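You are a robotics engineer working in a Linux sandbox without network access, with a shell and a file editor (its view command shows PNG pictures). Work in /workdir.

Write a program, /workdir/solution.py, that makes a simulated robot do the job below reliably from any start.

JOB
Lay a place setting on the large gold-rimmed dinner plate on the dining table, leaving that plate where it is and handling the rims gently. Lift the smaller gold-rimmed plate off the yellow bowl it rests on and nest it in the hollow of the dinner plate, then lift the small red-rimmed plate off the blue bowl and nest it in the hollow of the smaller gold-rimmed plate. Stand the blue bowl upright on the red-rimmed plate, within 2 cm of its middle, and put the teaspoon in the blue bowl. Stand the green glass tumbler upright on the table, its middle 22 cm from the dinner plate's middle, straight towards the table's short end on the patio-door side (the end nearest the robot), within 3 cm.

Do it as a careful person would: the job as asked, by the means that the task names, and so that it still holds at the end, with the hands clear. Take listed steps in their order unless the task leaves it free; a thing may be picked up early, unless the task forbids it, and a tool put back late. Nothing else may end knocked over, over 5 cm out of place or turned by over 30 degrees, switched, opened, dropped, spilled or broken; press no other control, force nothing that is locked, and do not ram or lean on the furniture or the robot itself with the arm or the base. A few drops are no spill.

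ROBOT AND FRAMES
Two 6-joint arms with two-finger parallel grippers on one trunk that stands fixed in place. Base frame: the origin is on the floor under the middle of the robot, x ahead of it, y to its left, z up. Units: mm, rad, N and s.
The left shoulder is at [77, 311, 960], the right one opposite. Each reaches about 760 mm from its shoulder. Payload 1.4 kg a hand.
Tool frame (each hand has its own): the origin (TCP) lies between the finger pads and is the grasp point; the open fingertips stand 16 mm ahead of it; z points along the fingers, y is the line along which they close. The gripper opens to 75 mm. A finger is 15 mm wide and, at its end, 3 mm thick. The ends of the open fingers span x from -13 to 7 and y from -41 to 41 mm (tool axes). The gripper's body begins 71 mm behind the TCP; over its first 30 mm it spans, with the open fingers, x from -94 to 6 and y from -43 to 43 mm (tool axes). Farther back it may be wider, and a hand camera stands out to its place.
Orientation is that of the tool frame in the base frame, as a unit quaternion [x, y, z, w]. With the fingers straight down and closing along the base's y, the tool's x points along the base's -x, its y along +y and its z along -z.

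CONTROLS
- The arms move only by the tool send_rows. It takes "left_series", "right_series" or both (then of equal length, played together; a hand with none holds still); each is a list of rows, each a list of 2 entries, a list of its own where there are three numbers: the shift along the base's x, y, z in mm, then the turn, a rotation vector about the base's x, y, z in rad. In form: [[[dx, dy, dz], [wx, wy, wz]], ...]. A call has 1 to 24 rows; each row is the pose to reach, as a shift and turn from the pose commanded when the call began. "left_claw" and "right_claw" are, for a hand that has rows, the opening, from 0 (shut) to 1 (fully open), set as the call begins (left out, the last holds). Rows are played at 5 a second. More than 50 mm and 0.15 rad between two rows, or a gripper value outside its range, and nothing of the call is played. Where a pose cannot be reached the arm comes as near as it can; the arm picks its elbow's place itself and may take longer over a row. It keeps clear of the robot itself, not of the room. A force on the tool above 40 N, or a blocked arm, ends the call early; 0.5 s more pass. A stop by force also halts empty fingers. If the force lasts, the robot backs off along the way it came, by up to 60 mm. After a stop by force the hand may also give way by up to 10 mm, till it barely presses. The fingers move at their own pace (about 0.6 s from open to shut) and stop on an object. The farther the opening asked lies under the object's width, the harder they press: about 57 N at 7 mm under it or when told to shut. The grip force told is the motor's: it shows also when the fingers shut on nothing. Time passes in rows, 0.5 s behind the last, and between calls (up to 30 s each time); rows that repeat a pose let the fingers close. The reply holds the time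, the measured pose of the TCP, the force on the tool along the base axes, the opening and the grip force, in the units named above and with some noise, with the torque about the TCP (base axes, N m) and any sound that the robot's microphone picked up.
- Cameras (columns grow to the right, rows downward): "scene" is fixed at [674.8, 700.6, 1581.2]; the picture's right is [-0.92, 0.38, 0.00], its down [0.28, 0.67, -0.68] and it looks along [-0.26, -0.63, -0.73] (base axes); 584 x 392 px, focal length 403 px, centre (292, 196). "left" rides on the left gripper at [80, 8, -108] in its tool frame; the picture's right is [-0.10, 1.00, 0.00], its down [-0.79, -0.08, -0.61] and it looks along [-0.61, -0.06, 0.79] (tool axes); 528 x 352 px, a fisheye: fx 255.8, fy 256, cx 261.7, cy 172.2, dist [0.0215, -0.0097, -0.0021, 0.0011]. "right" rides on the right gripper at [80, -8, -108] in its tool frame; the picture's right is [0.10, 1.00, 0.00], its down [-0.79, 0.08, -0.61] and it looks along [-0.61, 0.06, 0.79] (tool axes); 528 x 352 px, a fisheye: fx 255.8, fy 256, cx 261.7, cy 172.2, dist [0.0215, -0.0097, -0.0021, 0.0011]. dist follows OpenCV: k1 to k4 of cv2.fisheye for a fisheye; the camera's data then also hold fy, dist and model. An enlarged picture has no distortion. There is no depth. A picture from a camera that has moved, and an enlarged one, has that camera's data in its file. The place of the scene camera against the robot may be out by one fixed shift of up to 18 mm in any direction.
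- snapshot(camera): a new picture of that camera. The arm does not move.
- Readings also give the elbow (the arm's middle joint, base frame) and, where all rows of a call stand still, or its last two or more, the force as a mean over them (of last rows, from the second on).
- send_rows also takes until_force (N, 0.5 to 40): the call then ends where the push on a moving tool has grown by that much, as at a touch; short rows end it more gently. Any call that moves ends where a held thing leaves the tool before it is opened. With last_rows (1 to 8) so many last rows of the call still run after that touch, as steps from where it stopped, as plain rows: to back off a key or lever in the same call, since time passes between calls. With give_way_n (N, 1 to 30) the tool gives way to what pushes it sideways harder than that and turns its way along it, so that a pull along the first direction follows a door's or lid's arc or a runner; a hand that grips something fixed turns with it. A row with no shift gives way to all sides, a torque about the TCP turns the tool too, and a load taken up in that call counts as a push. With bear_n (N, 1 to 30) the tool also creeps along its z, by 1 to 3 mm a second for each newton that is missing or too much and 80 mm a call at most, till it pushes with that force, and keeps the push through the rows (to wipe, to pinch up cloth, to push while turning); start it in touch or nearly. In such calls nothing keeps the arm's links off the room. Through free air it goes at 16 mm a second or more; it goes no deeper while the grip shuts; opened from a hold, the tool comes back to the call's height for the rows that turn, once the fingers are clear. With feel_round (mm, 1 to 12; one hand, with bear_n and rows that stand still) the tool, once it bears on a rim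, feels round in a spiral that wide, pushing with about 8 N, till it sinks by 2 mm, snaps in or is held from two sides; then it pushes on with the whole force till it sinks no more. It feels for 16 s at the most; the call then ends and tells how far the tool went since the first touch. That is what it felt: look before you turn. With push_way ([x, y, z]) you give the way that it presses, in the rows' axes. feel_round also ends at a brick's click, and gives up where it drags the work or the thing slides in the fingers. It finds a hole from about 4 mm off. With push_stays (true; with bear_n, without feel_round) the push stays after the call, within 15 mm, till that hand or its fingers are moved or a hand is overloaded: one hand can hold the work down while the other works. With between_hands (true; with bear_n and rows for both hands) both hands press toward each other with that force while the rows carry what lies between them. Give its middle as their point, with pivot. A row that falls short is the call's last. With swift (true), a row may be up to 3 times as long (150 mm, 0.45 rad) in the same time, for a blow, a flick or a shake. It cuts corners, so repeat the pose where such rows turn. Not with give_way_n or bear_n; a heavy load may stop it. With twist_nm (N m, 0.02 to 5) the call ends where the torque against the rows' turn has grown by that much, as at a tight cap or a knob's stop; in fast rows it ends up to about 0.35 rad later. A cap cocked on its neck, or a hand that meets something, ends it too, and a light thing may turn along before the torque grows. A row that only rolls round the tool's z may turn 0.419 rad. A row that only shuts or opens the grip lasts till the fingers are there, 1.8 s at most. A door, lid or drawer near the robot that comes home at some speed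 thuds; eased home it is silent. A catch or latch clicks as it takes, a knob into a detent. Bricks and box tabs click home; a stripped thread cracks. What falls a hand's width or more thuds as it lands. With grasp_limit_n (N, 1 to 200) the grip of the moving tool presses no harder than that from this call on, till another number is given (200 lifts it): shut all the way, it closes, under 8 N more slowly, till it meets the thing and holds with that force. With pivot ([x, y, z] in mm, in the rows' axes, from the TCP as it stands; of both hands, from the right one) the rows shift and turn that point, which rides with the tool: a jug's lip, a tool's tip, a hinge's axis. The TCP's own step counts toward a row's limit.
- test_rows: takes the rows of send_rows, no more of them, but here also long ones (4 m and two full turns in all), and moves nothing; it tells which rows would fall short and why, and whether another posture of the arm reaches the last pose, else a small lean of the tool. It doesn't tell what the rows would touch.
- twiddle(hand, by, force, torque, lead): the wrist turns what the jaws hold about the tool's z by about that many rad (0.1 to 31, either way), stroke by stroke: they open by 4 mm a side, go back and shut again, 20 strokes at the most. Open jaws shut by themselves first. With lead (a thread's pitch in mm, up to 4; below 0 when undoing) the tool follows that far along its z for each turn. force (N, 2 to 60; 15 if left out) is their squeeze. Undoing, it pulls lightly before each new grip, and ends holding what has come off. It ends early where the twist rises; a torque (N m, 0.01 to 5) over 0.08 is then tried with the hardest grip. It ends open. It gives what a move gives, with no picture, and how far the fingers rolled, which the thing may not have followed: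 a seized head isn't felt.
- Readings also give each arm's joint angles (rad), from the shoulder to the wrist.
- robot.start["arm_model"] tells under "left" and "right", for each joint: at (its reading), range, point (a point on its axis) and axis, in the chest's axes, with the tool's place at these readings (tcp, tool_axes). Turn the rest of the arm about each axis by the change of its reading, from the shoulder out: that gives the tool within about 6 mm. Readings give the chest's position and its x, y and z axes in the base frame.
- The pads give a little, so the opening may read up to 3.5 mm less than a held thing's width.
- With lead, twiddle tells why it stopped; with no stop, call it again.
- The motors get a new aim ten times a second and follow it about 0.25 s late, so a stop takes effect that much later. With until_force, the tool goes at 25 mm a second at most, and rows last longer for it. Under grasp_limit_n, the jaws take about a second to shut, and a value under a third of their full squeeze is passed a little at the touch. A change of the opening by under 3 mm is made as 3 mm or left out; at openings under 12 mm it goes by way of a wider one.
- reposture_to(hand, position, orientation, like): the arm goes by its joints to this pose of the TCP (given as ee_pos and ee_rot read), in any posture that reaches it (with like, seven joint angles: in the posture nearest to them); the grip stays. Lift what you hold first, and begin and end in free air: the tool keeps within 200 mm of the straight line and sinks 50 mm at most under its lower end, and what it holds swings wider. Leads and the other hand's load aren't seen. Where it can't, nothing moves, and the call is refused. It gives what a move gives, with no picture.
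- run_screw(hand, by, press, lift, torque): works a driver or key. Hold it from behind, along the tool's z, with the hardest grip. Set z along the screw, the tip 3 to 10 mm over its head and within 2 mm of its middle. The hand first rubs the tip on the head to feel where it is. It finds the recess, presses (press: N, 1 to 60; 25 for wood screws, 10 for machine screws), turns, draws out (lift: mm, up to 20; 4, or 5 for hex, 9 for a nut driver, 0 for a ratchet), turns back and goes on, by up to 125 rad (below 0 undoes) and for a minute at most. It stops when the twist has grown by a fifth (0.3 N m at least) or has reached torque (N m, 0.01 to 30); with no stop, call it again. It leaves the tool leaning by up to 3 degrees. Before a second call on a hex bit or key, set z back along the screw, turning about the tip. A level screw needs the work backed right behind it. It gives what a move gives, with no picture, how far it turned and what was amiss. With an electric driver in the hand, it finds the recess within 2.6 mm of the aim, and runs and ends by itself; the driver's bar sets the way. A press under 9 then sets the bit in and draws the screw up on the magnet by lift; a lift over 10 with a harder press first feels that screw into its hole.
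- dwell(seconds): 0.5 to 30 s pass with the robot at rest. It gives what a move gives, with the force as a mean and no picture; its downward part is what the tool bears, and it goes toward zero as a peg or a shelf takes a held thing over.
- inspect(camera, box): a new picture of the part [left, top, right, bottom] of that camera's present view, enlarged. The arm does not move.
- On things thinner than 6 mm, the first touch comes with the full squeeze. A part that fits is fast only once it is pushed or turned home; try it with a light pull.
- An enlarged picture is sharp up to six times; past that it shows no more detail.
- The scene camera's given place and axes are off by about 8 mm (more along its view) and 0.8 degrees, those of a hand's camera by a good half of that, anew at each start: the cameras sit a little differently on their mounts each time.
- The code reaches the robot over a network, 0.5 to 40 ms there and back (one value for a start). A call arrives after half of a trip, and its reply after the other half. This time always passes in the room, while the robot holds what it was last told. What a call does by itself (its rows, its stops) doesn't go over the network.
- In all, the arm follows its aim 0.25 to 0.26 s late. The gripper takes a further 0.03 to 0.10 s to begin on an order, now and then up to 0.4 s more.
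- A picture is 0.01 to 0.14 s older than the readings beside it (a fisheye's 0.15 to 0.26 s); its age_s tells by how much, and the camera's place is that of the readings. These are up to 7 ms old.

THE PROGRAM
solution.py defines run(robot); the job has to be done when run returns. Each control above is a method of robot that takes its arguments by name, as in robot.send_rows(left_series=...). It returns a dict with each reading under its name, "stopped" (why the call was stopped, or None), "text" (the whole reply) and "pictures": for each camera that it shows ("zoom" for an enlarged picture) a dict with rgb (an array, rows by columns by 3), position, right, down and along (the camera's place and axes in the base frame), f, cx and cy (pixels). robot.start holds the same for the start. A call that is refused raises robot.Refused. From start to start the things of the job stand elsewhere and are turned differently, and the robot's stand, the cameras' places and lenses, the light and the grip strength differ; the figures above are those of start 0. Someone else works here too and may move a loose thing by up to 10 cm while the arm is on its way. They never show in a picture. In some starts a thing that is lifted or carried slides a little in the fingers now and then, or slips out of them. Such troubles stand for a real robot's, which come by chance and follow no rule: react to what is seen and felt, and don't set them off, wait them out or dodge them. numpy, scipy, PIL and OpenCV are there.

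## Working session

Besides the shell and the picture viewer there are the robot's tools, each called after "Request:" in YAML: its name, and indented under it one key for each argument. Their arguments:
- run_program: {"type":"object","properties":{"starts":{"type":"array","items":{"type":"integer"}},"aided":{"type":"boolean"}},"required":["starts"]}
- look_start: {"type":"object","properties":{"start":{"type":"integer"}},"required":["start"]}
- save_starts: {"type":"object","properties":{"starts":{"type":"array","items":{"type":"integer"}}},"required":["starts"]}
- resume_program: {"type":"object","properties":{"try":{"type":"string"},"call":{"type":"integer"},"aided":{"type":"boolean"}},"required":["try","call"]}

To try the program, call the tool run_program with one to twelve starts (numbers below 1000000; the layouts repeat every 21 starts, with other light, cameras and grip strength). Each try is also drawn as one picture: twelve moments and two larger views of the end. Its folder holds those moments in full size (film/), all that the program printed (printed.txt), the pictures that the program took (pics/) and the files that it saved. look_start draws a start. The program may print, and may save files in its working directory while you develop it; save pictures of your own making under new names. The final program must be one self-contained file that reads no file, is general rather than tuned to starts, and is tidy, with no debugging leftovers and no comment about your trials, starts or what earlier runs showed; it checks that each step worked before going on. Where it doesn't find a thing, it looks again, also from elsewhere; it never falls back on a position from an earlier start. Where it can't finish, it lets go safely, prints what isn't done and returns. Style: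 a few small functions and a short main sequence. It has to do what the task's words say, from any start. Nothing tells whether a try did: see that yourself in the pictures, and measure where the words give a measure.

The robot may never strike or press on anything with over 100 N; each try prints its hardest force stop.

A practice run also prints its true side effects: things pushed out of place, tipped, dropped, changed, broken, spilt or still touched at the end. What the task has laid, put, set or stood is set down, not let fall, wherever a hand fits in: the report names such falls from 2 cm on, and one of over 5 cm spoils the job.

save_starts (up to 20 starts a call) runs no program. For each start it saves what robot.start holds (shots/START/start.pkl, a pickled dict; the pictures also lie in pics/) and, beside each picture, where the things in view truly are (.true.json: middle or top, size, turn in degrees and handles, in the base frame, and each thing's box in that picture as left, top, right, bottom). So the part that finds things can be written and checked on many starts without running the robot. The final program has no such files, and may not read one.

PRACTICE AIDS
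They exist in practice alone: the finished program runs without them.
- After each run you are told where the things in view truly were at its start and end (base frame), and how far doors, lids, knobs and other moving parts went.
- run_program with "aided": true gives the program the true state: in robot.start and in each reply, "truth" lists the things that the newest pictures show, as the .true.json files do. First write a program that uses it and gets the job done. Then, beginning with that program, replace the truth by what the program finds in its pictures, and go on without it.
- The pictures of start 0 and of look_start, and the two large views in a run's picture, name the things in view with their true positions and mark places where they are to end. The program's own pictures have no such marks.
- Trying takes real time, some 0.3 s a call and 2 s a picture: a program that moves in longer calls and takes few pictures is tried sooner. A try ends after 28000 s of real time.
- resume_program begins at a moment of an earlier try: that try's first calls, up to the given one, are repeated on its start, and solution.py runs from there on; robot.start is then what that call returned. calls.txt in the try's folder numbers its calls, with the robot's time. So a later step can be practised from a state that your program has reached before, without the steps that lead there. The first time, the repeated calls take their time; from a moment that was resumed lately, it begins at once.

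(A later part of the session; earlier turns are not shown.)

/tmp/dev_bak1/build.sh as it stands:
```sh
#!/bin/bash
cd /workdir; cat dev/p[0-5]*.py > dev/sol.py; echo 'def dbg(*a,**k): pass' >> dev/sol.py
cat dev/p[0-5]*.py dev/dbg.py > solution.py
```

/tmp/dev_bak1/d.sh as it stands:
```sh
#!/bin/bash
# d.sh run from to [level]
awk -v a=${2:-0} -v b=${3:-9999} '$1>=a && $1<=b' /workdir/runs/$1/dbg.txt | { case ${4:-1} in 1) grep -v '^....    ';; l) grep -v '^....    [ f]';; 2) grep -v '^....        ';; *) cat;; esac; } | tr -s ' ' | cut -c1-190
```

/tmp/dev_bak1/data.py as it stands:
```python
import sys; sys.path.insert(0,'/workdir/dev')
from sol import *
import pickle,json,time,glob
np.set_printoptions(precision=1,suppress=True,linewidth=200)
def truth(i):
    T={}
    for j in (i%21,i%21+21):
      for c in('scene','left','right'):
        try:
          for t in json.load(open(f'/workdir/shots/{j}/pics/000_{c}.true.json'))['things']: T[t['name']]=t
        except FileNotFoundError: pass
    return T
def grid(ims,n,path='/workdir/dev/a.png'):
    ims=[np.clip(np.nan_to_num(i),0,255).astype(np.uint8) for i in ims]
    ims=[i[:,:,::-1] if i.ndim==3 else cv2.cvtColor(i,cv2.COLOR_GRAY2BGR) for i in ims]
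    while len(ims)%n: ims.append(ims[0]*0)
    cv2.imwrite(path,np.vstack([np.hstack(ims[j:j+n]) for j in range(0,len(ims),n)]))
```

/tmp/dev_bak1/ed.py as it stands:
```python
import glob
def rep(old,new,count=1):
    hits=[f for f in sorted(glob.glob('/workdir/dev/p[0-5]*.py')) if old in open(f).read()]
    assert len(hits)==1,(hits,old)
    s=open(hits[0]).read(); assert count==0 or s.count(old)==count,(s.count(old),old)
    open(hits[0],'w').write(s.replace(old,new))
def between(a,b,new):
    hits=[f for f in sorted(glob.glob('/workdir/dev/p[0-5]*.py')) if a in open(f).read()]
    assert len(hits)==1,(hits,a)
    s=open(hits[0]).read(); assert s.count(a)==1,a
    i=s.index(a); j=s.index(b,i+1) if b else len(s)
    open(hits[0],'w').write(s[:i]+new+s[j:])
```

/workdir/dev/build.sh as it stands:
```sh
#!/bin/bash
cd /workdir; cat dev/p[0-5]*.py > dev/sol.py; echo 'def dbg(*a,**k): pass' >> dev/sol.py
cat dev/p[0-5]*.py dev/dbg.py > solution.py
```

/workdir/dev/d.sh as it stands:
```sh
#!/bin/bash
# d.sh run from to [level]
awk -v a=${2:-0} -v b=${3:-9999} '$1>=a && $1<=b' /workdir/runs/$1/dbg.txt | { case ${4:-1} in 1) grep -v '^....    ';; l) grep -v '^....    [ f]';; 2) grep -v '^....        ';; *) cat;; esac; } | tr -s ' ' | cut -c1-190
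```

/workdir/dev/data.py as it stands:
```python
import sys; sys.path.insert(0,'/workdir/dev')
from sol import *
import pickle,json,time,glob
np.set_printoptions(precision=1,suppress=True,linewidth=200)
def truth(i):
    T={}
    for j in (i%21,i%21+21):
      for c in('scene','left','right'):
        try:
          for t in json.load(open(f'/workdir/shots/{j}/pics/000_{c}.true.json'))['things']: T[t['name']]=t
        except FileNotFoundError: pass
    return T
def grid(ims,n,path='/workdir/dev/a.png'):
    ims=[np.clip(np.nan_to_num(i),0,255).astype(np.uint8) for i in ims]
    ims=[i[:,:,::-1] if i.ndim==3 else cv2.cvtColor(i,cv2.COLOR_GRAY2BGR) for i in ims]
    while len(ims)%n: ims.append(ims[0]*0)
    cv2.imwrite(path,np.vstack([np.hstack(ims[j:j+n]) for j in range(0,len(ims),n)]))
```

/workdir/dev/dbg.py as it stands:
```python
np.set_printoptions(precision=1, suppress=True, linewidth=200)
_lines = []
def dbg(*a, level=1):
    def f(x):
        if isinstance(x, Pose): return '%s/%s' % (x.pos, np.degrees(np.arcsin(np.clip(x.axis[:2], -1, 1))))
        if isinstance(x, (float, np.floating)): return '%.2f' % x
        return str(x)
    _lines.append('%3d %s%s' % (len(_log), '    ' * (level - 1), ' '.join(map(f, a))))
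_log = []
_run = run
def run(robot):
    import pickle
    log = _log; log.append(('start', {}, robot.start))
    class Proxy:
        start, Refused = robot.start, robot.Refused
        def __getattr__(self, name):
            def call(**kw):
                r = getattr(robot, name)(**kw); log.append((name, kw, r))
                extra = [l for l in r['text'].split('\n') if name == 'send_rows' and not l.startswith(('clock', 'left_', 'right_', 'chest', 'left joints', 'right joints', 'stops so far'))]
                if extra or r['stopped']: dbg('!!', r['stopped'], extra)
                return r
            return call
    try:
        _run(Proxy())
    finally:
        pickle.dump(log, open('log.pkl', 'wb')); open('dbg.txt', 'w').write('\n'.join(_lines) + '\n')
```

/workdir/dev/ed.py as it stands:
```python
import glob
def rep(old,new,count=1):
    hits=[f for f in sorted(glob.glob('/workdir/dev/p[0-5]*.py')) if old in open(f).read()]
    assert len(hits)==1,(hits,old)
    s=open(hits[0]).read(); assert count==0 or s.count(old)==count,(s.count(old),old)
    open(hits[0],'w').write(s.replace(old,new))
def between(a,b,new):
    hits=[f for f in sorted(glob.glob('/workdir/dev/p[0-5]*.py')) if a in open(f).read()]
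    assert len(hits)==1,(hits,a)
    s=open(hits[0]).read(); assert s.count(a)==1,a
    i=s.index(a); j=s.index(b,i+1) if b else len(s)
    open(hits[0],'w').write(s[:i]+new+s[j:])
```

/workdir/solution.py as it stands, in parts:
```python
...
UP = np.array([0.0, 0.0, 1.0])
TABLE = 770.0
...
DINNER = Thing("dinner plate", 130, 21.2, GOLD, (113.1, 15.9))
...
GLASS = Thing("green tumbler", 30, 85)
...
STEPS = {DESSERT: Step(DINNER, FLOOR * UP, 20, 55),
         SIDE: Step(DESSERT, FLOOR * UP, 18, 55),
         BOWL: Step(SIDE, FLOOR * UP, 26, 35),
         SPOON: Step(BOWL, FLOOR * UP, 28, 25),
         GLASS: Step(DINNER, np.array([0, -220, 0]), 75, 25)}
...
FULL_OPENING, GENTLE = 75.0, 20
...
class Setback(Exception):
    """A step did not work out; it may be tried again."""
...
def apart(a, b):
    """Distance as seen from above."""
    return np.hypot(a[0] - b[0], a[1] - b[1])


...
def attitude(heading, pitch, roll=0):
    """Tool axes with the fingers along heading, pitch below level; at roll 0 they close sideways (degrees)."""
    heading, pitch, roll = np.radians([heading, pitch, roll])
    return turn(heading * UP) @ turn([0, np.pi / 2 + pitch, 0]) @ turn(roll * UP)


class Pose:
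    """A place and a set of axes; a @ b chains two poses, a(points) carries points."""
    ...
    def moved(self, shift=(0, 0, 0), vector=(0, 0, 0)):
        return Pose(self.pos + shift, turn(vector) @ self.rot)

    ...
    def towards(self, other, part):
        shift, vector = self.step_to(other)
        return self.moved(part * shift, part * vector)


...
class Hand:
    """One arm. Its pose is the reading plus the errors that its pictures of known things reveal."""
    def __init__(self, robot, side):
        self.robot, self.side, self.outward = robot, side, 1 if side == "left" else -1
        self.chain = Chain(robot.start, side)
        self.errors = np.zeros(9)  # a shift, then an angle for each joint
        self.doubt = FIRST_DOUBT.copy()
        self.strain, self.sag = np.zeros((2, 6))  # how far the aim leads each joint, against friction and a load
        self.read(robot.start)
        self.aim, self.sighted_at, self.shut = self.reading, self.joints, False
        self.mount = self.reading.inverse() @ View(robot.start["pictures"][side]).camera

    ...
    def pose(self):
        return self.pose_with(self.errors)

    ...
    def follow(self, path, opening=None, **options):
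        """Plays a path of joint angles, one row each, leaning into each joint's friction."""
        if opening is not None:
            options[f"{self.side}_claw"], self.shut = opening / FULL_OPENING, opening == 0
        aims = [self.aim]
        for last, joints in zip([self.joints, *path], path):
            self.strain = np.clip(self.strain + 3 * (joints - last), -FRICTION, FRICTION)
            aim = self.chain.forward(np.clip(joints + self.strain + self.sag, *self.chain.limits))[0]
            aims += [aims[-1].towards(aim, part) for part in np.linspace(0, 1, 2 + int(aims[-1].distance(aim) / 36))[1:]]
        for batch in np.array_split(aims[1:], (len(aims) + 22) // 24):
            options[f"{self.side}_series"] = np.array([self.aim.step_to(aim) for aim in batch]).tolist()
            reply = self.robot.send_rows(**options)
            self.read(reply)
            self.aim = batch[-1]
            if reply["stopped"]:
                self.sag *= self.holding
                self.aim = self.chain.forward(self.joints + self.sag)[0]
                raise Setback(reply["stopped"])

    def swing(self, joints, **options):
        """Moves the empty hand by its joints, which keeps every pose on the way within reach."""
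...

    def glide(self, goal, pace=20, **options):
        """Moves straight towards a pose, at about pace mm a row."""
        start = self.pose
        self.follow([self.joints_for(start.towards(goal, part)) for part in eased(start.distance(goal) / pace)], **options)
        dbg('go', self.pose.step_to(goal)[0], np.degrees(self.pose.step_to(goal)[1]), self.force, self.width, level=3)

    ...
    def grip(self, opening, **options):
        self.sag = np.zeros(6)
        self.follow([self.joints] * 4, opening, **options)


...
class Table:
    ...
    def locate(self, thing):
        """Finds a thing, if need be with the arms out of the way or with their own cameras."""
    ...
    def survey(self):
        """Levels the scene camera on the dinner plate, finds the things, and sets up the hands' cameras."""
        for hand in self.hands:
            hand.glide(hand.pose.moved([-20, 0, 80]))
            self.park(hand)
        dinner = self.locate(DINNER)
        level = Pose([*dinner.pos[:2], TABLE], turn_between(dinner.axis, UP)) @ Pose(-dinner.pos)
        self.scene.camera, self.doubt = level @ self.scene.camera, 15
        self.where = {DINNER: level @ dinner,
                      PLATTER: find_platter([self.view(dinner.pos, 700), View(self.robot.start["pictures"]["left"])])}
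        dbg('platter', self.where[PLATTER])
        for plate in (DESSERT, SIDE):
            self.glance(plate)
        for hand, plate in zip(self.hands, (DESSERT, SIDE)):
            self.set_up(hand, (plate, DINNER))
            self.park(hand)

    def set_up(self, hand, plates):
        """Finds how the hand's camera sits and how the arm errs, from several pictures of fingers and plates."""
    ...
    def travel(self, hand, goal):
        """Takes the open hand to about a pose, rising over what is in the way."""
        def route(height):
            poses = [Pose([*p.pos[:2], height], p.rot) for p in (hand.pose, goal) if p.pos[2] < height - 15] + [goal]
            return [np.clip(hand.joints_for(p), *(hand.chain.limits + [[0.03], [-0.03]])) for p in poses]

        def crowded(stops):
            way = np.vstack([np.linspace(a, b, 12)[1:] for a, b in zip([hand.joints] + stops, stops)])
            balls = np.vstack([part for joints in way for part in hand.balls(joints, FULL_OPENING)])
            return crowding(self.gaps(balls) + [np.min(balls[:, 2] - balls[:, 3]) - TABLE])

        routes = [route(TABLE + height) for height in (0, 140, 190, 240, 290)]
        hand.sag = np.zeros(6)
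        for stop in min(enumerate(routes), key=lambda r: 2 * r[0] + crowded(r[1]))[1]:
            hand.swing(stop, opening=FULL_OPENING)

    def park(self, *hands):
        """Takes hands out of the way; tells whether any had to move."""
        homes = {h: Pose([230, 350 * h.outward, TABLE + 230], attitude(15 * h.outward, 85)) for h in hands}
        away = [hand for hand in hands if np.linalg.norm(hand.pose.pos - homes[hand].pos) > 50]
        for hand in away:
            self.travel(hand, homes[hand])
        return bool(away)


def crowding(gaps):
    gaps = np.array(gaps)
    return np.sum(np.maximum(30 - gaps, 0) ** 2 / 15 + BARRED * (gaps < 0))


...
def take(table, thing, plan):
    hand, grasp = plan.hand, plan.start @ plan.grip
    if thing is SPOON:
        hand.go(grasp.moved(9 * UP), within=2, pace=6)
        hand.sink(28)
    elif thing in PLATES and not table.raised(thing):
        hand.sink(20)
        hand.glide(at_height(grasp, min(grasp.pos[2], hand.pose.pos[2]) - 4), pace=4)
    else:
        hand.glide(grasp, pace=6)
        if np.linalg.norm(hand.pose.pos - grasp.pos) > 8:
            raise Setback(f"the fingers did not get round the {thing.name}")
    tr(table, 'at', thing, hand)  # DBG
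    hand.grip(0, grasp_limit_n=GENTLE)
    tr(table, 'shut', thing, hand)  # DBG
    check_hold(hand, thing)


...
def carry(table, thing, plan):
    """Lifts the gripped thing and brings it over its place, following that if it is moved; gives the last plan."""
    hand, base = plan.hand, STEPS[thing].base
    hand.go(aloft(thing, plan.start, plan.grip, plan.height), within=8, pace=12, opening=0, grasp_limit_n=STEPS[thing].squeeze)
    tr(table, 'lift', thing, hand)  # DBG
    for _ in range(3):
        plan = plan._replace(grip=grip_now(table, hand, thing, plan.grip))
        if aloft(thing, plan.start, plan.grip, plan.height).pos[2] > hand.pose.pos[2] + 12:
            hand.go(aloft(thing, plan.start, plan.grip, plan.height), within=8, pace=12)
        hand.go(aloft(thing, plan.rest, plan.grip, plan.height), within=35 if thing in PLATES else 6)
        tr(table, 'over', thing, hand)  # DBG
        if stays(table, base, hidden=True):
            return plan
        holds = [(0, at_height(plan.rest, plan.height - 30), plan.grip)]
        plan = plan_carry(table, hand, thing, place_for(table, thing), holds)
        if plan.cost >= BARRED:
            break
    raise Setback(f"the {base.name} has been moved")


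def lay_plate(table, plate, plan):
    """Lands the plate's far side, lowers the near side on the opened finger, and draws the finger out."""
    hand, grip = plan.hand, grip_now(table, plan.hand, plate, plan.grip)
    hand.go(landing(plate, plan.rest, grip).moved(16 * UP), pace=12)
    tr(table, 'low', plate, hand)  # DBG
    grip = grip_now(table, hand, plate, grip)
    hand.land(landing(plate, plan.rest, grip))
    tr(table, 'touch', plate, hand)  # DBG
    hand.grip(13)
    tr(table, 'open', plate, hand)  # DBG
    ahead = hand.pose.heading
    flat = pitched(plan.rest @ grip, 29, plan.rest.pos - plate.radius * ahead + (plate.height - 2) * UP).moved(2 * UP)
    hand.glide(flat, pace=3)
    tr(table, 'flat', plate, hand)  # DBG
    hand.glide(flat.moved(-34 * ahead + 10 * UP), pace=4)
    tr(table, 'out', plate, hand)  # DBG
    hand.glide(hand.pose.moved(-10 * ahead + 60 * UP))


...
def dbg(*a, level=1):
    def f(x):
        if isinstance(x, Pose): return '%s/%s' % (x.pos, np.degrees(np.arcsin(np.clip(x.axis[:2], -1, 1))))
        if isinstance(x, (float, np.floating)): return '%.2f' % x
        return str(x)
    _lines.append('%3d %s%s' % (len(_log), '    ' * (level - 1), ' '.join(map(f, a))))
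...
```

```bash
cd /workdir; python3 - <<'E'
import sys; sys.path.insert(0,'dev')
from data import *
log=pickle.load(open('runs/014_start51/log.pkl','rb'))
grid([log[0][2]['pictures']['scene']['rgb'],log[193][2]['pictures']['zoom']['rgb']],2)
for i in range(40): print(i,np.int64(pickle.load(open(f'shots/{i}/start.pkl','rb'))['pictures']['scene']['position']),end='; ')
E
```

```text
0 [ 674  700 1581]; 1 [ 804  641 1581]; 2 [ 888 -476 1529]; 3 [ 937  937 1632]; 4 [ 971  439 1412]; 5 [ 816  755 1437]; 6 [ 776  480 1503]; 7 [ 828  624 1429]; 8 [ 956 -269 1575]; 9 [1265  125 1385]; 10 [ 939  435 1452]; 11 [ 902 -158 1613]; 12 [ 948 -148 1646]; 13 [ 920 -328 1554]; 14 [1158  -60 1419]; 15 [ 789 -308 1609]; 16 [ 707  694 1512]; 17 [ 729 -820 1759]; 18 [ 956 -188 1598]; 19 [ 767 1057 1679]; 20 [ 716  630 1417]; 21 [ 983  936 1725]; 22 [ 931  957 1731]; 23 [1117  202 1424]; 24 [ 982 -222 1518]; 25 [ 749  523 1509]; 26 [ 765 -474 1515]; 27 [ 908  333 1514]; 28 [1225  -80 1396]; 29 [1151 -397 1836]; 30 [ 165  691 1554]; 31 [ 934  -93 1646]; 32 [ 891 -236 1596]; 33 [1371 -310 2247]; 34 [ 704  823 1411]; 35 [1070 -180 1448]; 36 [1089  -24 1433]; 37 [ 943  485 1537]; 38 [ 972 -242 1569]; 39 [ 656  672 1439]; 
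```

View /workdir/dev/a.png

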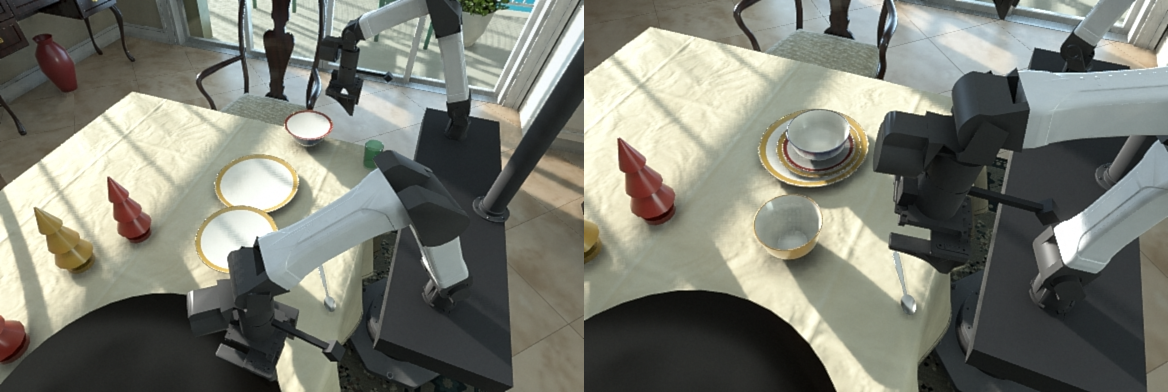

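```bash
cd /workdir; python3 - <<'E'
import sys; sys.path.insert(0,'dev')
from data import *
grid([pickle.load(open(f'shots/{i}/start.pkl','rb'))['pictures']['scene']['rgb'] for i in (33,30,29,9)],2)
log=pickle.load(open('runs/014_start51/log.pkl','rb')); print(log[0][2]['pictures']['scene']['position'])
S=[pickle.load(open(f'shots/{i}/start.pkl','rb')) for i in range(40)]
print([int(s['pictures']['scene']['f']) for s in S])
for side in('left','right'): print(sorted({tuple(np.int64(np.round(s[side+'_ee_pos'],-1)).tolist()) for s in S}))
E
```

```text
[ 244.6  734.4 1549.3]
[403, 406, 490, 538, 424, 442, 381, 388, 525, 538, 405, 538, 504, 525, 538, 500, 427, 538, 534, 538, 386, 538, 538, 473, 538, 370, 473, 411, 538, 538, 342, 538, 520, 538, 444, 538, 538, 453, 533, 380]
[(300, 300, 890), (310, 300, 890), (310, 550, 890), (320, 540, 890), (330, 530, 890), (330, 540, 890), (340, 520, 890), (350, 500, 890), (350, 510, 890), (350, 520, 890), (390, 300, 890), (400, 300, 880), (400, 300, 890)]
[(390, -300, 880), (400, -300, 880), (400, -300, 890)]
```

View /workdir/dev/a.png

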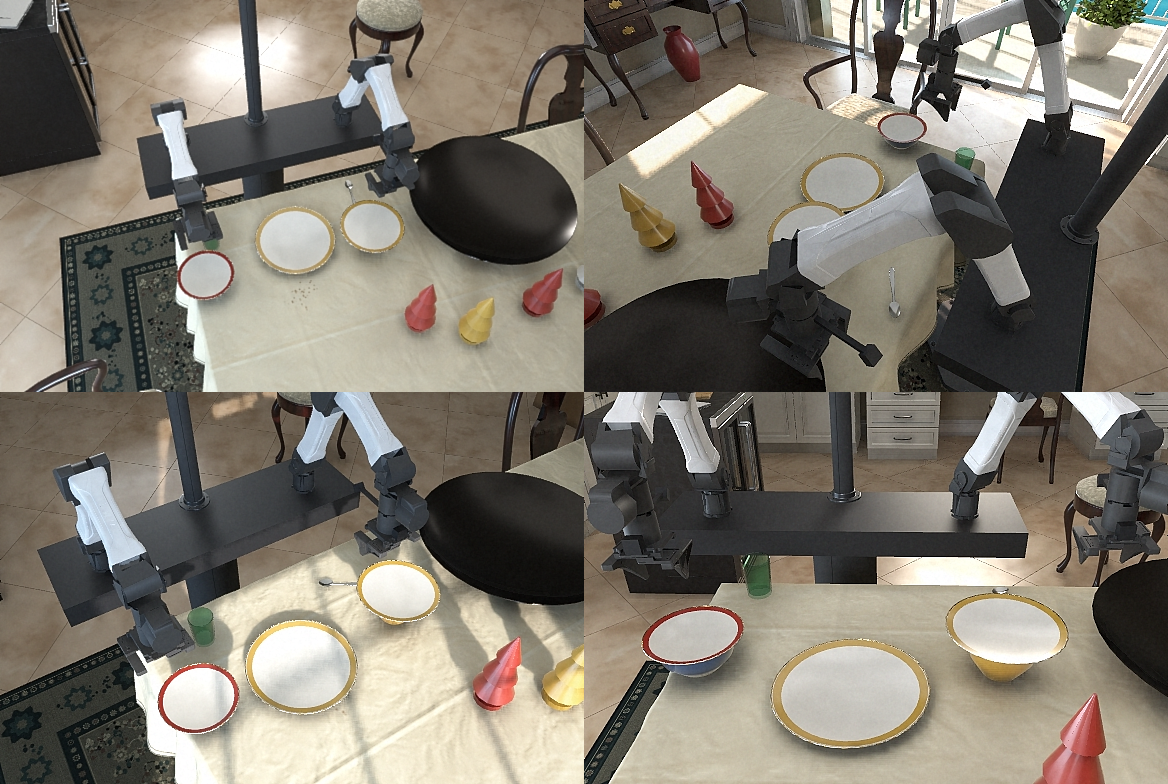

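```bash
cd /workdir; dev/d.sh 014_start0 150 250 3 | awk '/PLAN tea/{p=1} /PLAN green/{p=0} p' | grep -v -E "find (yel|green|blue)" | cut -c1-130 | head -48; grep -h ANCHOR runs/014*/dbg.txt | cut -c1-100
```

```text
173 PLAN teaspoon left 56.38 [(-21, 70), (-67, 51)] 895.86
176 find teaspoon [355.2 117.7 770. ]/[0. 0.] 0.79
176 learn left miss [ 1. -2.2 0. ] [-0. -0.] seen 0.79 sd [50.3 21.4 61.5] chi 0.24
176 errors [11.4 5.8 -1.3] [-0.5 0.3 -0.1 2.8 -0.3 -1.1]
177 go [ 2.5 -1.2 1.3] [-0.4 -0.3 -0.3] [-2.6 1.2 1.3] 28.20
178 go [-3.9 2.7 -2.4] [0.4 0.4 0.2] [-2.8 2. -0.2] 28.20
179 go [0.4 0.3 1.1] [ 0.1 0. -0.2] [0.7 0. 0.9] 28.20
180 find teaspoon [356.3 115.6 770. ]/[0. 0.] 0.52
181 find teaspoon [355.9 116.4 770. ]/[0. 0.] 0.50
182 find teaspoon [356.7 115. 770. ]/[0. 0.] 0.52
183 go [ 0.4 -0.1 1. ] [-0. 0. 0.2] [-2.1 0.9 2.5] 28.20
184 go [ 2.1 -1. 1.1] [ 0.1 -0. 0. ] [ 0.3 -0.9 1.6] 28.20
185 go [ 1. -0.6 -0.2] [0. 0. 0.] [-3.5 1.7 1.4] 28.20
186 go [ 1. -0.5 -3.8] [-0. 0. 0.] [-4.5 2.3 4.9] 28.20
187 go [ 1.1 -0.7 -7.5] [ 0.1 -0. 0. ] [-1.3 -0.6 10.2] 28.20
188 at spoon [357 115 773 0 -21] tip [367.7 111.2 771.9] pitch 69.96 w 28.20 F [-1.3 -0.6 10.2]
190 shut spoon [356 113 773 0 -20] tip [368.1 111. 772.6] pitch 69.72 w 10.80 F [ 0.9 -1.7 0.9]
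191 go [ 0.5 -1.4 1.5] [-0.2 0. -0.5] [ 0.2 0.3 -2.7] 0.00
192 lift spoon [348 117 773 0 -8] tip [368.8 111.9 896.7] pitch 70.03 w 0.00 F [ 0.2 0.3 -2.7]
192 SETBACK the teaspoon is not in the fingers
194 go [ 0.3 0.6 -0.1] [-0.2 -0.1 0.1] [ 0.5 0.5 -1.6] 20.10
195 go [ 0.9 -0.6 1.1] [-0.1 0.3 0. ] [-2.4 2.5 -3.4] 20.10
204 find teaspoon [347.4 117.1 770. ]/[0. 0.] 0.79
204 PLAN teaspoon left 55.88 [(-8, 70), (-67, 51)] 895.99
207 find teaspoon [352.7 118.5 770. ]/[0. 0.] 0.75
207 learn left miss [-5.4 -1.4 0. ] [-0. 0.] seen 0.75 sd [62.2 10.7 66.4] chi 2.49
207 errors [11.1 5.4 -1.6] [-0.7 0.5 0. 2.7 -0. -1.1]
208 go [1. 0.6 1.8] [ 0.1 -0. 0.4] [ 0. -0.1 0.9] 42.90
209 go [ 1.1 -1.5 1.4] [-0.1 -0.4 -0.7] [-0.1 -0.4 -0.1] 27.90
210 go [-1.5 2.2 -1.7] [-0.1 0.3 0.5] [-0.4 0.9 -2. ] 27.90
211 go [-0.2 -0.1 -0.9] [ 0.4 0.1 -0. ] [ 1.5 -1.6 -0.8] 27.90
212 find teaspoon [347.1 117.8 770. ]/[0. 0.] 0.61
213 go [ 0.5 -1. -1. ] [0.2 0.2 0. ] [-3.6 1.4 0.7] 27.90
214 go [ 1.2 -0.3 -0.8] [-0. 0.1 0.1] [0.5 0.5 3.5] 27.90
215 go [ 1.5 -0.9 -1.2] [-0. -0.2 0.1] [-3.6 2.7 2.6] 27.90
216 go [ 1. -1.7 -1.4] [-0.1 0. -0.4] [-2.8 0.9 3.5] 27.90
217 go [ 1.5 -1.1 -4.1] [-0.1 0. 0.1] [-4.3 2.7 5.1] 27.90
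218 go [ 1.8 -0.7 -7.8] [-0.1 0. 0.1] [-1.8 0.7 8.4] 27.90
219 at spoon [348 117 773 0 -8] tip [359. 116.9 770.3] pitch 69.80 w 27.90 F [-1.8 0.7 8.4]
221 shut spoon [348 119 774 2 -8] tip [359.4 116.4 770.6] pitch 69.58 w 8.10 F [ 2.7 -0.1 3.2]
222 go [ 1.4 -1.5 1.8] [-0.2 -0.1 -0. ] [ 0.6 1. -2.5] 7.80
223 lift spoon [346 118 899 1 -7] tip [359.8 116.7 896.6] pitch 70.17 w 7.80 F [ 0.6 1. -2.5]
224 go [-0.4 -0. 1.2] [-0.5 0.4 -0.1] [-9.2 2.2 -0.5] 7.80
225 over spoon [596 4 900 54 40] tip [603.5 9.9 887.4] pitch 51.05 w 7.80 F [-9.2 2.2 -0.5]
227 learn left miss [1.6 0.2 3.9] [ 0.4 -0.8] seen 0.63 sd [1.4 1.2 1.3] chi 0.69
227 errors [11. 5.3 -2.3] [-0.7 0. -0. 2.9 -0.1 -1. ]
228 go [0.1 0.5 0.1] [-0.3 0. -0.2] [ 0.3 -0.6 1.4] 7.80
229 low spoon [595 5 851 54 40] tip [603. 9.4 842.4] pitch 51.02 w 7.80 F [ 0.3 -0.6 1.4]
```

```bash
cd /workdir/dev && python3 - <<'E'
from ed import *
rep("    hand.glide(flat.moved(-34 * ahead + 10 * UP), pace=4)","    hand.glide(hand.pose.moved(-34 * ahead + 10 * UP), pace=4)")
rep('''    hand.grip(0, grasp_limit_n=GENTLE)
''','''    for squeeze in (GENTLE, STEPS[thing].squeeze):
        hand.grip(0, grasp_limit_n=squeeze)
''')
rep(", within=8, pace=12, opening=0, grasp_limit_n=STEPS[thing].squeeze)",", within=8, pace=12)")
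rep("FLOOR * UP, 28, 25)","FLOOR * UP, 28, 35)")
between("    def park(self","def crowding",'''    def park(self, *hands):
        """Takes hands out of the way, and out of the scene camera's view; tells whether any had to move."""
        away = [hand for hand in hands if not hand.parked]
        for hand in away:
            self.travel(hand, Pose([230, 350 * hand.outward, TABLE + 230], attitude(15 * hand.outward, 85)))
            if self.scene.camera.pos[0] < 620:
                hand.swivel(110)
            hand.parked = True
        return bool(away)


''')
rep('''        routes = [route(''','''        if abs(hand.joints[0]) > np.pi / 2:
            hand.swivel(15)
        routes = [route(''')
rep('''    def glide(self''','''    def swivel(self, degrees):
        self.swing(np.r_[np.radians(degrees) * self.outward, self.joints[1:]])

    def glide(self''')
rep("self.aim, self.sighted_at, self.shut = self.reading, self.joints, False","self.aim, self.sighted_at, self.shut, self.parked = self.reading, self.joints, False, False")
rep("        aims = [self.aim]\n","        aims, self.parked = [self.aim], False\n")
rep("        if abs(hand.joints[0]) > np.pi / 2:","        if hand.outward * hand.joints[0] > np.pi / 2:")
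rep('''            self.set_up(hand, (plate, DINNER))
            self.park(hand)
''','''            self.set_up(hand, (plate, DINNER))
            self.park(hand)
        self.locate(GLASS)
''')
E
cat > drop.py <<'E'

_go, _carry, _cur, _dropped = Hand.go, carry, [], set()
def carry(table, thing, plan):
    _cur[:] = [thing]
    try:
        return _carry(table, thing, plan)
    finally:
        _cur[:] = []
def _go2(self, goal, *a, **k):
    if _cur and _cur[0] not in _dropped and _cur[0] in DROP and self.holding and apart(goal.pos, self.pose.pos) > 100:
        _dropped.add(_cur[0])
        f = np.random.default_rng(int(abs(self.robot.start['pictures']['scene']['position'][0]) * 10) + len(_dropped)).uniform(*DROP[_cur[0]])
        dbg('DROP', _cur[0].name, f)
        self.glide(self.pose.towards(goal, f))
        self.glide(goal, opening=0, grasp_limit_n=1)
        self.grip(self.width + 12); self.grip(0, grasp_limit_n=20)
        raise Setback('test drop')
    return _go(self, goal, *a, **k)
Hand.go = _go2
E
cd ..; dev/build.sh; cat dev/drop.py >> solution.py; echo "DROP = {DESSERT: (0.45, 0.95), SIDE: (0.05, 0.95), BOWL: (0.1, 0.9), SPOON: (0.2, 0.9), GLASS: (0.1, 0.8)}" >> solution.py
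```

```text
(no output)
```

Request:
run_program:
  starts: [51,9,56,57,58,60]
  aided: true

```text
start 51: the program ran to its end; ended at 329 s after 190 calls; force stops 0; side effects: china plate was dropped, not set down; gold rimmed dessert plate was let fall 7 cm into its place; picture: runs/015_start51/film.png
truly, at the start (base frame, mm): gold rimmed dessert plate middle [530.0, 320.0, 859.0], turned -180.0 degrees; gold rimmed dinner plate middle [602.0, 65.0, 781.0], turned 180.0 degrees; holiday side plate middle [530.0, -209.0, 834.0], turned -180.0 degrees; blue cereal bowl middle [530.0, -210.0, 802.0], turned -180.0 degrees; green juice tumbler middle [291.0, -156.0, 813.0], turned 178.0 degrees; teaspoon middle [301.0, 320.0, 773.0], turned 120.0 degrees; pewter centerpiece dish middle [520.0, 750.0, 810.0], turned -180.0 degrees; yellow latte bowl middle [530.0, 320.0, 810.0], turned -180.0 degrees
truly, at the end (base frame, mm): gold rimmed dessert plate middle [582.0, 59.0, 784.0], turned 167.0 degrees; gold rimmed dinner plate middle [603.0, 66.0, 781.0], turned 180.0 degrees; holiday side plate middle [530.0, -209.0, 834.0], turned -180.0 degrees; blue cereal bowl middle [530.0, -210.0, 802.0], turned -180.0 degrees; green juice tumbler middle [291.0, -156.0, 813.0], turned 178.0 degrees; teaspoon middle [301.0, 320.0, 773.0], turned 120.0 degrees
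Setback with the smaller gold-rimmed plate: test drop
Setback with the smaller gold-rimmed plate: the smaller gold-rimmed plate is not in the fingers
Setback with the smaller gold-rimmed plate: the smaller gold-rimmed plate is not in the fingers
Setback with the smaller gold-rimmed plate: the smaller gold-rimmed plate is not in the fingers
Giving up, as the smaller gold-rimmed plate would not go to its place. Not in place: smaller gold-rimmed plate, red-rimmed plate, blue bowl, teaspoon, green tumbler.

start 9: the program ran to its end; ended at 304 s after 268 calls; force stops 0; side effects: china plate was pushed out of place; china plate was dropped, not set down; side plate was dropped, not set down; gold rimmed dessert plate was let fall 5 cm into its place; holiday side plate was let fall 5 cm into its place; picture: runs/015_start9/film.png
truly, at the start (base frame, mm): gold rimmed dessert plate middle [530.0, 320.0, 859.0], turned -180.0 degrees; gold rimmed dinner plate middle [602.0, 65.0, 781.0], turned 180.0 degrees; holiday side plate middle [530.0, -209.0, 834.0], turned -180.0 degrees; blue cereal bowl middle [530.0, -210.0, 802.0], turned -180.0 degrees; green juice tumbler middle [291.0, -156.0, 813.0], turned 178.0 degrees; teaspoon middle [301.0, 320.0, 773.0], turned 120.0 degrees; pewter centerpiece dish middle [520.0, 750.0, 810.0], turned -180.0 degrees; yellow latte bowl middle [530.0, 320.0, 810.0], turned -180.0 degrees
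truly, at the end (base frame, mm): gold rimmed dessert plate middle [591.0, 117.0, 782.0], turned 135.0 degrees; gold rimmed dinner plate middle [589.0, 122.0, 781.0], turned 154.0 degrees; holiday side plate middle [585.0, 118.0, 785.0], turned 177.0 degrees; blue cereal bowl middle [529.0, -208.0, 802.0], turned -179.0 degrees; green juice tumbler middle [291.0, -156.0, 813.0], turned 178.0 degrees; teaspoon middle [301.0, 320.0, 773.0], turned 120.0 degrees; yellow latte bowl middle [530.0, 320.0, 810.0], turned 180.0 degrees
Setback with the smaller gold-rimmed plate: test drop
Setback with the red-rimmed plate: test drop
Setback with the blue bowl: there is no room to move the blue bowl
Setback with the blue bowl: there is no room to move the blue bowl
Setback with the blue bowl: there is no room to move the blue bowl
Setback with the blue bowl: there is no room to move the blue bowl
Giving up, as the blue bowl would not go to its place. Not in place: blue bowl, teaspoon, green tumbler.

start 56: the program ran to its end; ended at 932 s after 693 calls; force stops 0; side effects: china plate was pushed out of place; tea spoon was dropped, not set down; green juice tumbler was let fall 3 cm into its place; teaspoon was let fall 9 cm into its place; picture: runs/015_start56/film.png
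truly, at the start (base frame, mm): gold rimmed dessert plate middle [479.0, 271.0, 859.0], turned 180.0 degrees; gold rimmed dinner plate middle [551.0, 23.0, 781.0], turned 180.0 degrees; holiday side plate middle [480.0, -259.0, 834.0], turned -180.0 degrees; blue cereal bowl middle [480.0, -260.0, 802.0], turned -180.0 degrees; green juice tumbler middle [233.0, -41.0, 813.0], turned -136.0 degrees; teaspoon middle [288.0, 180.0, 773.0], turned -177.0 degrees; pewter centerpiece dish middle [470.0, 700.0, 810.0], turned -180.0 degrees; yellow latte bowl middle [480.0, 270.0, 810.0], turned -180.0 degrees
truly, at the end (base frame, mm): gold rimmed dessert plate middle [602.0, 8.0, 782.0], turned 156.0 degrees; gold rimmed dinner plate middle [602.0, -2.0, 781.0], turned 177.0 degrees; holiday side plate middle [597.0, 5.0, 785.0], turned -179.0 degrees; blue cereal bowl middle [603.0, 10.0, 814.0], turned 162.0 degrees; green juice tumbler middle [604.0, -225.0, 813.0], turned -167.0 degrees; teaspoon middle [623.0, -3.0, 821.0], turned 164.0 degrees; yellow latte bowl middle [480.0, 270.0, 810.0], turned 180.0 degrees
Setback with the smaller gold-rimmed plate: stopped in row 7 (left hand): the held thing left the tool; the commanded pose is now the measured one
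Setback with the smaller gold-rimmed plate: the smaller gold-rimmed plate is not in the fingers
Setback with the red-rimmed plate: stopped in row 8 (right hand): the held thing left the tool; the commanded pose is now the measured one
Setback with the red-rimmed plate: the red-rimmed plate is not in the fingers
Setback with the red-rimmed plate: the red-rimmed plate is not in the fingers
Setback with the blue bowl: test drop
Setback with the teaspoon: stopped in row 7 (left hand): the held thing left the tool; the commanded pose is now the measured one
Setback with the teaspoon: stopped in row 8 (left hand): the held thing left the tool; the commanded pose is now the measured one
Setback with the teaspoon: test drop
Setback with the green tumbler: test drop
The place is laid.

start 57: the program ran to its end; ended at 487 s after 374 calls; force stops 0; side effects: china plate was pushed out of place; picture: runs/015_start57/film.png
truly, at the start (base frame, mm): gold rimmed dessert plate middle [480.0, 320.0, 859.0], turned -180.0 degrees; gold rimmed dinner plate middle [444.0, 98.0, 781.0], turned 180.0 degrees; holiday side plate middle [480.0, -209.0, 834.0], turned -180.0 degrees; blue cereal bowl middle [480.0, -210.0, 802.0], turned -180.0 degrees; green juice tumbler middle [311.0, -164.0, 813.0], turned 99.0 degrees; teaspoon middle [314.0, 296.0, 773.0], turned 34.0 degrees; yellow latte bowl middle [480.0, 320.0, 810.0], turned -180.0 degrees
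truly, at the end (base frame, mm): gold rimmed dessert plate middle [437.0, 178.0, 782.0], turned 180.0 degrees; gold rimmed dinner plate middle [429.0, 181.0, 781.0], turned -177.0 degrees; holiday side plate middle [433.0, 185.0, 786.0], turned -95.0 degrees; blue cereal bowl middle [480.0, -210.0, 802.0], turned 179.0 degrees; green juice tumbler middle [311.0, -164.0, 813.0], turned 99.0 degrees; teaspoon middle [314.0, 296.0, 773.0], turned 34.0 degrees; yellow latte bowl middle [475.0, 355.0, 810.0], turned 164.0 degrees
Setback with the smaller gold-rimmed plate: test drop
Setback with the smaller gold-rimmed plate: the smaller gold-rimmed plate is not in the fingers
Setback with the red-rimmed plate: stopped in row 6 (right hand): the held thing left the tool; the commanded pose is now the measured one
Setback with the red-rimmed plate: stopped in row 10 (right hand): the held thing left the tool; the commanded pose is now the measured one
Setback with the red-rimmed plate: the red-rimmed plate is not in the fingers
Giving up, as the red-rimmed plate would not go to its place. Not in place: red-rimmed plate, blue bowl, teaspoon, green tumbler.

start 58: the program ran to its end; ended at 265 s after 186 calls; force stops 0; side effects: none; picture: runs/015_start58/film.png
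truly, at the start (base frame, mm): gold rimmed dessert plate middle [480.0, 270.0, 859.0], turned -180.0 degrees; gold rimmed dinner plate middle [520.0, 19.0, 781.0], turned 180.0 degrees; holiday side plate middle [480.0, -259.0, 834.0], turned -180.0 degrees; blue cereal bowl middle [480.0, -260.0, 802.0], turned -180.0 degrees; green juice tumbler middle [251.0, -88.0, 813.0], turned 100.0 degrees; teaspoon middle [313.0, 228.0, 773.0], turned -85.0 degrees; pewter centerpiece dish middle [470.0, 700.0, 810.0], turned -180.0 degrees; yellow latte bowl middle [480.0, 270.0, 810.0], turned -180.0 degrees
truly, at the end (base frame, mm): gold rimmed dessert plate middle [561.0, 10.0, 784.0], turned 148.0 degrees; gold rimmed dinner plate middle [534.0, 9.0, 781.0], turned -180.0 degrees; holiday side plate middle [480.0, -259.0, 834.0], turned -180.0 degrees; blue cereal bowl middle [480.0, -260.0, 802.0], turned -180.0 degrees; green juice tumbler middle [251.0, -88.0, 813.0], turned 100.0 degrees; teaspoon middle [313.0, 228.0, 773.0], turned -85.0 degrees; yellow latte bowl middle [480.0, 270.0, 810.0], turned -180.0 degrees
Setback with the smaller gold-rimmed plate: stopped in row 3 (left hand): the held thing left the tool; the commanded pose is now the measured one
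Setback with the smaller gold-rimmed plate: the smaller gold-rimmed plate is not in the fingers
Setback with the smaller gold-rimmed plate: the smaller gold-rimmed plate is not in the fingers
Giving up, as the smaller gold-rimmed plate would not go to its place. Not in place: smaller gold-rimmed plate, red-rimmed plate, blue bowl, teaspoon, green tumbler.

start 60: the program ran to its end; ended at 293 s after 233 calls; force stops 0; side effects: china plate was dropped, not set down; gold rimmed dessert plate was let fall 11 cm into its place; picture: runs/015_start60/film.png
truly, at the start (base frame, mm): gold rimmed dessert plate middle [530.0, 270.0, 859.0], turned -180.0 degrees; gold rimmed dinner plate middle [522.0, 11.0, 781.0], turned 180.0 degrees; holiday side plate middle [530.0, -259.0, 834.0], turned -180.0 degrees; blue cereal bowl middle [530.0, -260.0, 802.0], turned -180.0 degrees; green juice tumbler middle [273.0, -254.0, 813.0], turned -97.0 degrees; teaspoon middle [301.0, 287.0, 773.0], turned -78.0 degrees; yellow latte bowl middle [530.0, 270.0, 810.0], turned -180.0 degrees; pewter centerpiece dish middle [520.0, 700.0, 810.0], turned -180.0 degrees; red ceramic tree middle [830.0, 300.0, 880.0], turned -180.0 degrees
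truly, at the end (base frame, mm): gold rimmed dessert plate middle [552.0, 19.0, 783.0], turned 170.0 degrees; gold rimmed dinner plate middle [570.0, 19.0, 781.0], turned 180.0 degrees; holiday side plate middle [530.0, -259.0, 834.0], turned -180.0 degrees; blue cereal bowl middle [530.0, -260.0, 802.0], turned -180.0 degrees; green juice tumbler middle [273.0, -254.0, 813.0], turned -97.0 degrees; teaspoon middle [301.0, 287.0, 773.0], turned -78.0 degrees; yellow latte bowl middle [530.0, 270.0, 810.0], turned 180.0 degrees
Setback with the smaller gold-rimmed plate: test drop
Giving up, as the smaller gold-rimmed plate would not go to its place. Not in place: smaller gold-rimmed plate, red-rimmed plate, blue bowl, teaspoon, green tumbler.
```

```bash
cd /workdir; cat > dev/drops.py <<'E'
import sys,pickle,re,glob,numpy as np
for run in sorted(glob.glob('runs/'+sys.argv[1]+'*')):
    log=pickle.load(open(run+'/log.pkl','rb')); print('==',run)
    def T(i):
        t={}
        for n,k,r in log[:i]: t.update({x['name']:x for x in r.get('truth') or [] if 'centre' in x})
        return t
    on=False
    for l in open(run+'/dbg.txt'):
        i=int(l[:4]) if l[:4].strip().isdigit() else 0
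        if 'DROP' in l: print(l.strip()); on=True
        m=re.match(r'\s*\d+ PLAN (smaller|red|blue|tea|green).*(left|right) (.*)',l)
        if m and on and (len(sys.argv)<3 or m[1] in sys.argv[2]):
            key={'smaller':'dessert','red':'side','blue':'blue','tea':'spoon','green':'tumbler'}[m[1]]; t=T(i)
            a=[x for n,x in t.items() if key in n][0]; d=np.array([x for n,x in t.items() if 'dinner' in n][0]['centre'])
            print(i,key,'rel',np.int64(a['centre']-d*[1,1,0]-[0,0,770]),'tilt',a['tilt'],'dinner',np.int64(d[:2]),m[2],m[3])
        m=re.match(r'\s*\d+ (shut|lift) (\w+).* w ([\d.]+)',l)
        if m and on and (len(sys.argv)<3 or m[2] in sys.argv[2]): print('    ',m[1],m[3],end='\n' if m[1]=='lift' or m[3]=='0.00' else '')
E
python3 dev/drops.py 015 "smaller red dessert side" | grep -v "DROP [btg]"
```

```text
== runs/015_start51
66 DROP smaller gold-rimmed plate 0.69
87 dessert rel [-21  -7  14] tilt 1 dinner [603  66] left 4.03 [(30, 18), (30, 18)] 964.00
     shut 0.00
118 dessert rel [-21  -7  14] tilt 1 dinner [603  66] left 4.02 [(30, 18), (30, 18)] 963.95
     shut 0.00
149 dessert rel [-21  -7  14] tilt 1 dinner [603  66] left 5.25 [(30, 18), (20, 18)] 979.23
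167 dessert rel [-21  -7  14] tilt 1 dinner [603  66] left 5.26 [(30, 18), (20, 18)] 963.92
     shut 0.00
== runs/015_start56
56 DROP smaller gold-rimmed plate 0.55
75 dessert rel [-21  50  20] tilt 7 dinner [552  23] right 13.76 [(3, 24), (-10, 22)] 831.44
     shut 7.60     lift 4.60
140 dessert rel [152 -36  22] tilt 13 dinner [545  11] right 15.92 [(-9, 35), (-10, 22)] 853.10
     shut 0.70170 dessert rel [158 -36  21] tilt 12 dinner [545  11] right 16.37 [(-9, 34), (-10, 22)] 852.08
     shut 3.60     lift 3.60
220 side rel [ -65 -270   64] tilt 0 dinner [545  11] right 6.99 [(-30, 18), (-20, 18)] 876.89
     shut 2.70     lift 2.70
238 DROP red-rimmed plate 0.54
260 side rel [-15   9  17] tilt 2 dinner [545  11] right 6.65 [(21, 23), (20, 22)] 829.99
282 side rel [-14  10  17] tilt 2 dinner [555  13] right 6.79 [(-10, 24), (-10, 22)] 829.97
     shut 0.00
315 side rel [-13  10  17] tilt 2 dinner [583   6] left 40.02 [(-20, 29), (-20, 27)] 849.68
337 side rel [-13  10  17] tilt 2 dinner [593   2] left 57.23 [(-30, 29), (-10, 27)] 849.63
358 side rel [-13  10  17] tilt 2 dinner [602  -3] right 63.24 [(71, 27), (30, 27)] 889.62
     shut 0.00
391 side rel [-10  22  17] tilt 2 dinner [602  -2] right 65.24 [(71, 27), (20, 27)] 870.00
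     shut 2.70     lift 2.50
== runs/015_start57
53 DROP smaller gold-rimmed plate 0.61
77 dessert rel [-22  -9  14] tilt 2 dinner [445  98] left 62.89 [(-51, 27), (-40, 27)] 886.06
     shut 8.80     lift 10.00
144 dessert rel [ 18 -15  14] tilt 1 dinner [421 144] right 62.36 [(59, 27), (60, 27)] 885.41
     shut 0.00
179 dessert rel [ 19 -13  14] tilt 1 dinner [439 173] right 22.99 [(100, 28), (100, 27)] 845.31
     shut 6.40     lift 8.00
239 side rel [  51 -390   64] tilt 0 dinner [429 181] right 8.28 [(50, 18), (70, 18)] 896.74
     shut 3.60     lift 3.60
255 DROP red-rimmed plate 0.28
274 side rel [  12 -237    7] tilt 0 dinner [429 181] right 39.46 [(-10, 27), (50, 27)] 888.56
     shut 2.80304 side rel [  -6 -233    7] tilt 0 dinner [429 181] right 43.01 [(-20, 27), (60, 27)] 888.46
     shut 2.80     lift 2.80
351 side rel [ 7 -9 15] tilt 0 dinner [429 181] right 11.05 [(90, 32), (90, 32)] 838.27
     shut 0.00
== runs/015_start58
55 DROP smaller gold-rimmed plate 0.90
77 dessert rel [-15  14  13] tilt 1 dinner [521  19] right 13.56 [(-10, 23), (-10, 22)] 846.15
     shut 7.30     lift 7.90
134 dessert rel [27  2 14] tilt 2 dinner [532  12] right 63.09 [(-20, 20), (-10, 22)] 846.23
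     shut 0.00
163 dessert rel [26  1 14] tilt 2 dinner [534  10] right 62.93 [(-20, 20), (-10, 22)] 845.96
     shut 0.00
== runs/015_start60
54 DROP smaller gold-rimmed plate 0.57
76 dessert rel [-19  -2  13] tilt 1 dinner [523  12] right 10.10 [(-10, 22), (-10, 22)] 824.79
     shut 7.80     lift 8.00
128 dessert rel [-18  -2  13] tilt 1 dinner [533  15] left 7.54 [(10, 23), (10, 22)] 824.77
     shut 8.40     lift 8.60
185 dessert rel [-19   0  13] tilt 1 dinner [553  17] left 8.01 [(10, 23), (10, 22)] 824.87
     shut 8.20     lift 8.10
== runs/015_start9
57 DROP smaller gold-rimmed plate 0.92
103 dessert rel [-12 -19  14] tilt 2 dinner [603  65] left 10.90 [(9, 23), (20, 22)] 825.66
     shut 8.60     lift 7.90
166 side rel [ -59 -331   64] tilt 0 dinner [589 122] right 7.03 [(40, 18), (40, 18)] 896.73
     shut 3.20     lift 3.20
180 DROP red-rimmed plate 0.92
201 side rel [-18 -23  18] tilt 3 dinner [589 122] left 5.15 [(9, 24), (10, 22)] 830.27
     shut 2.20     lift 2.20
```

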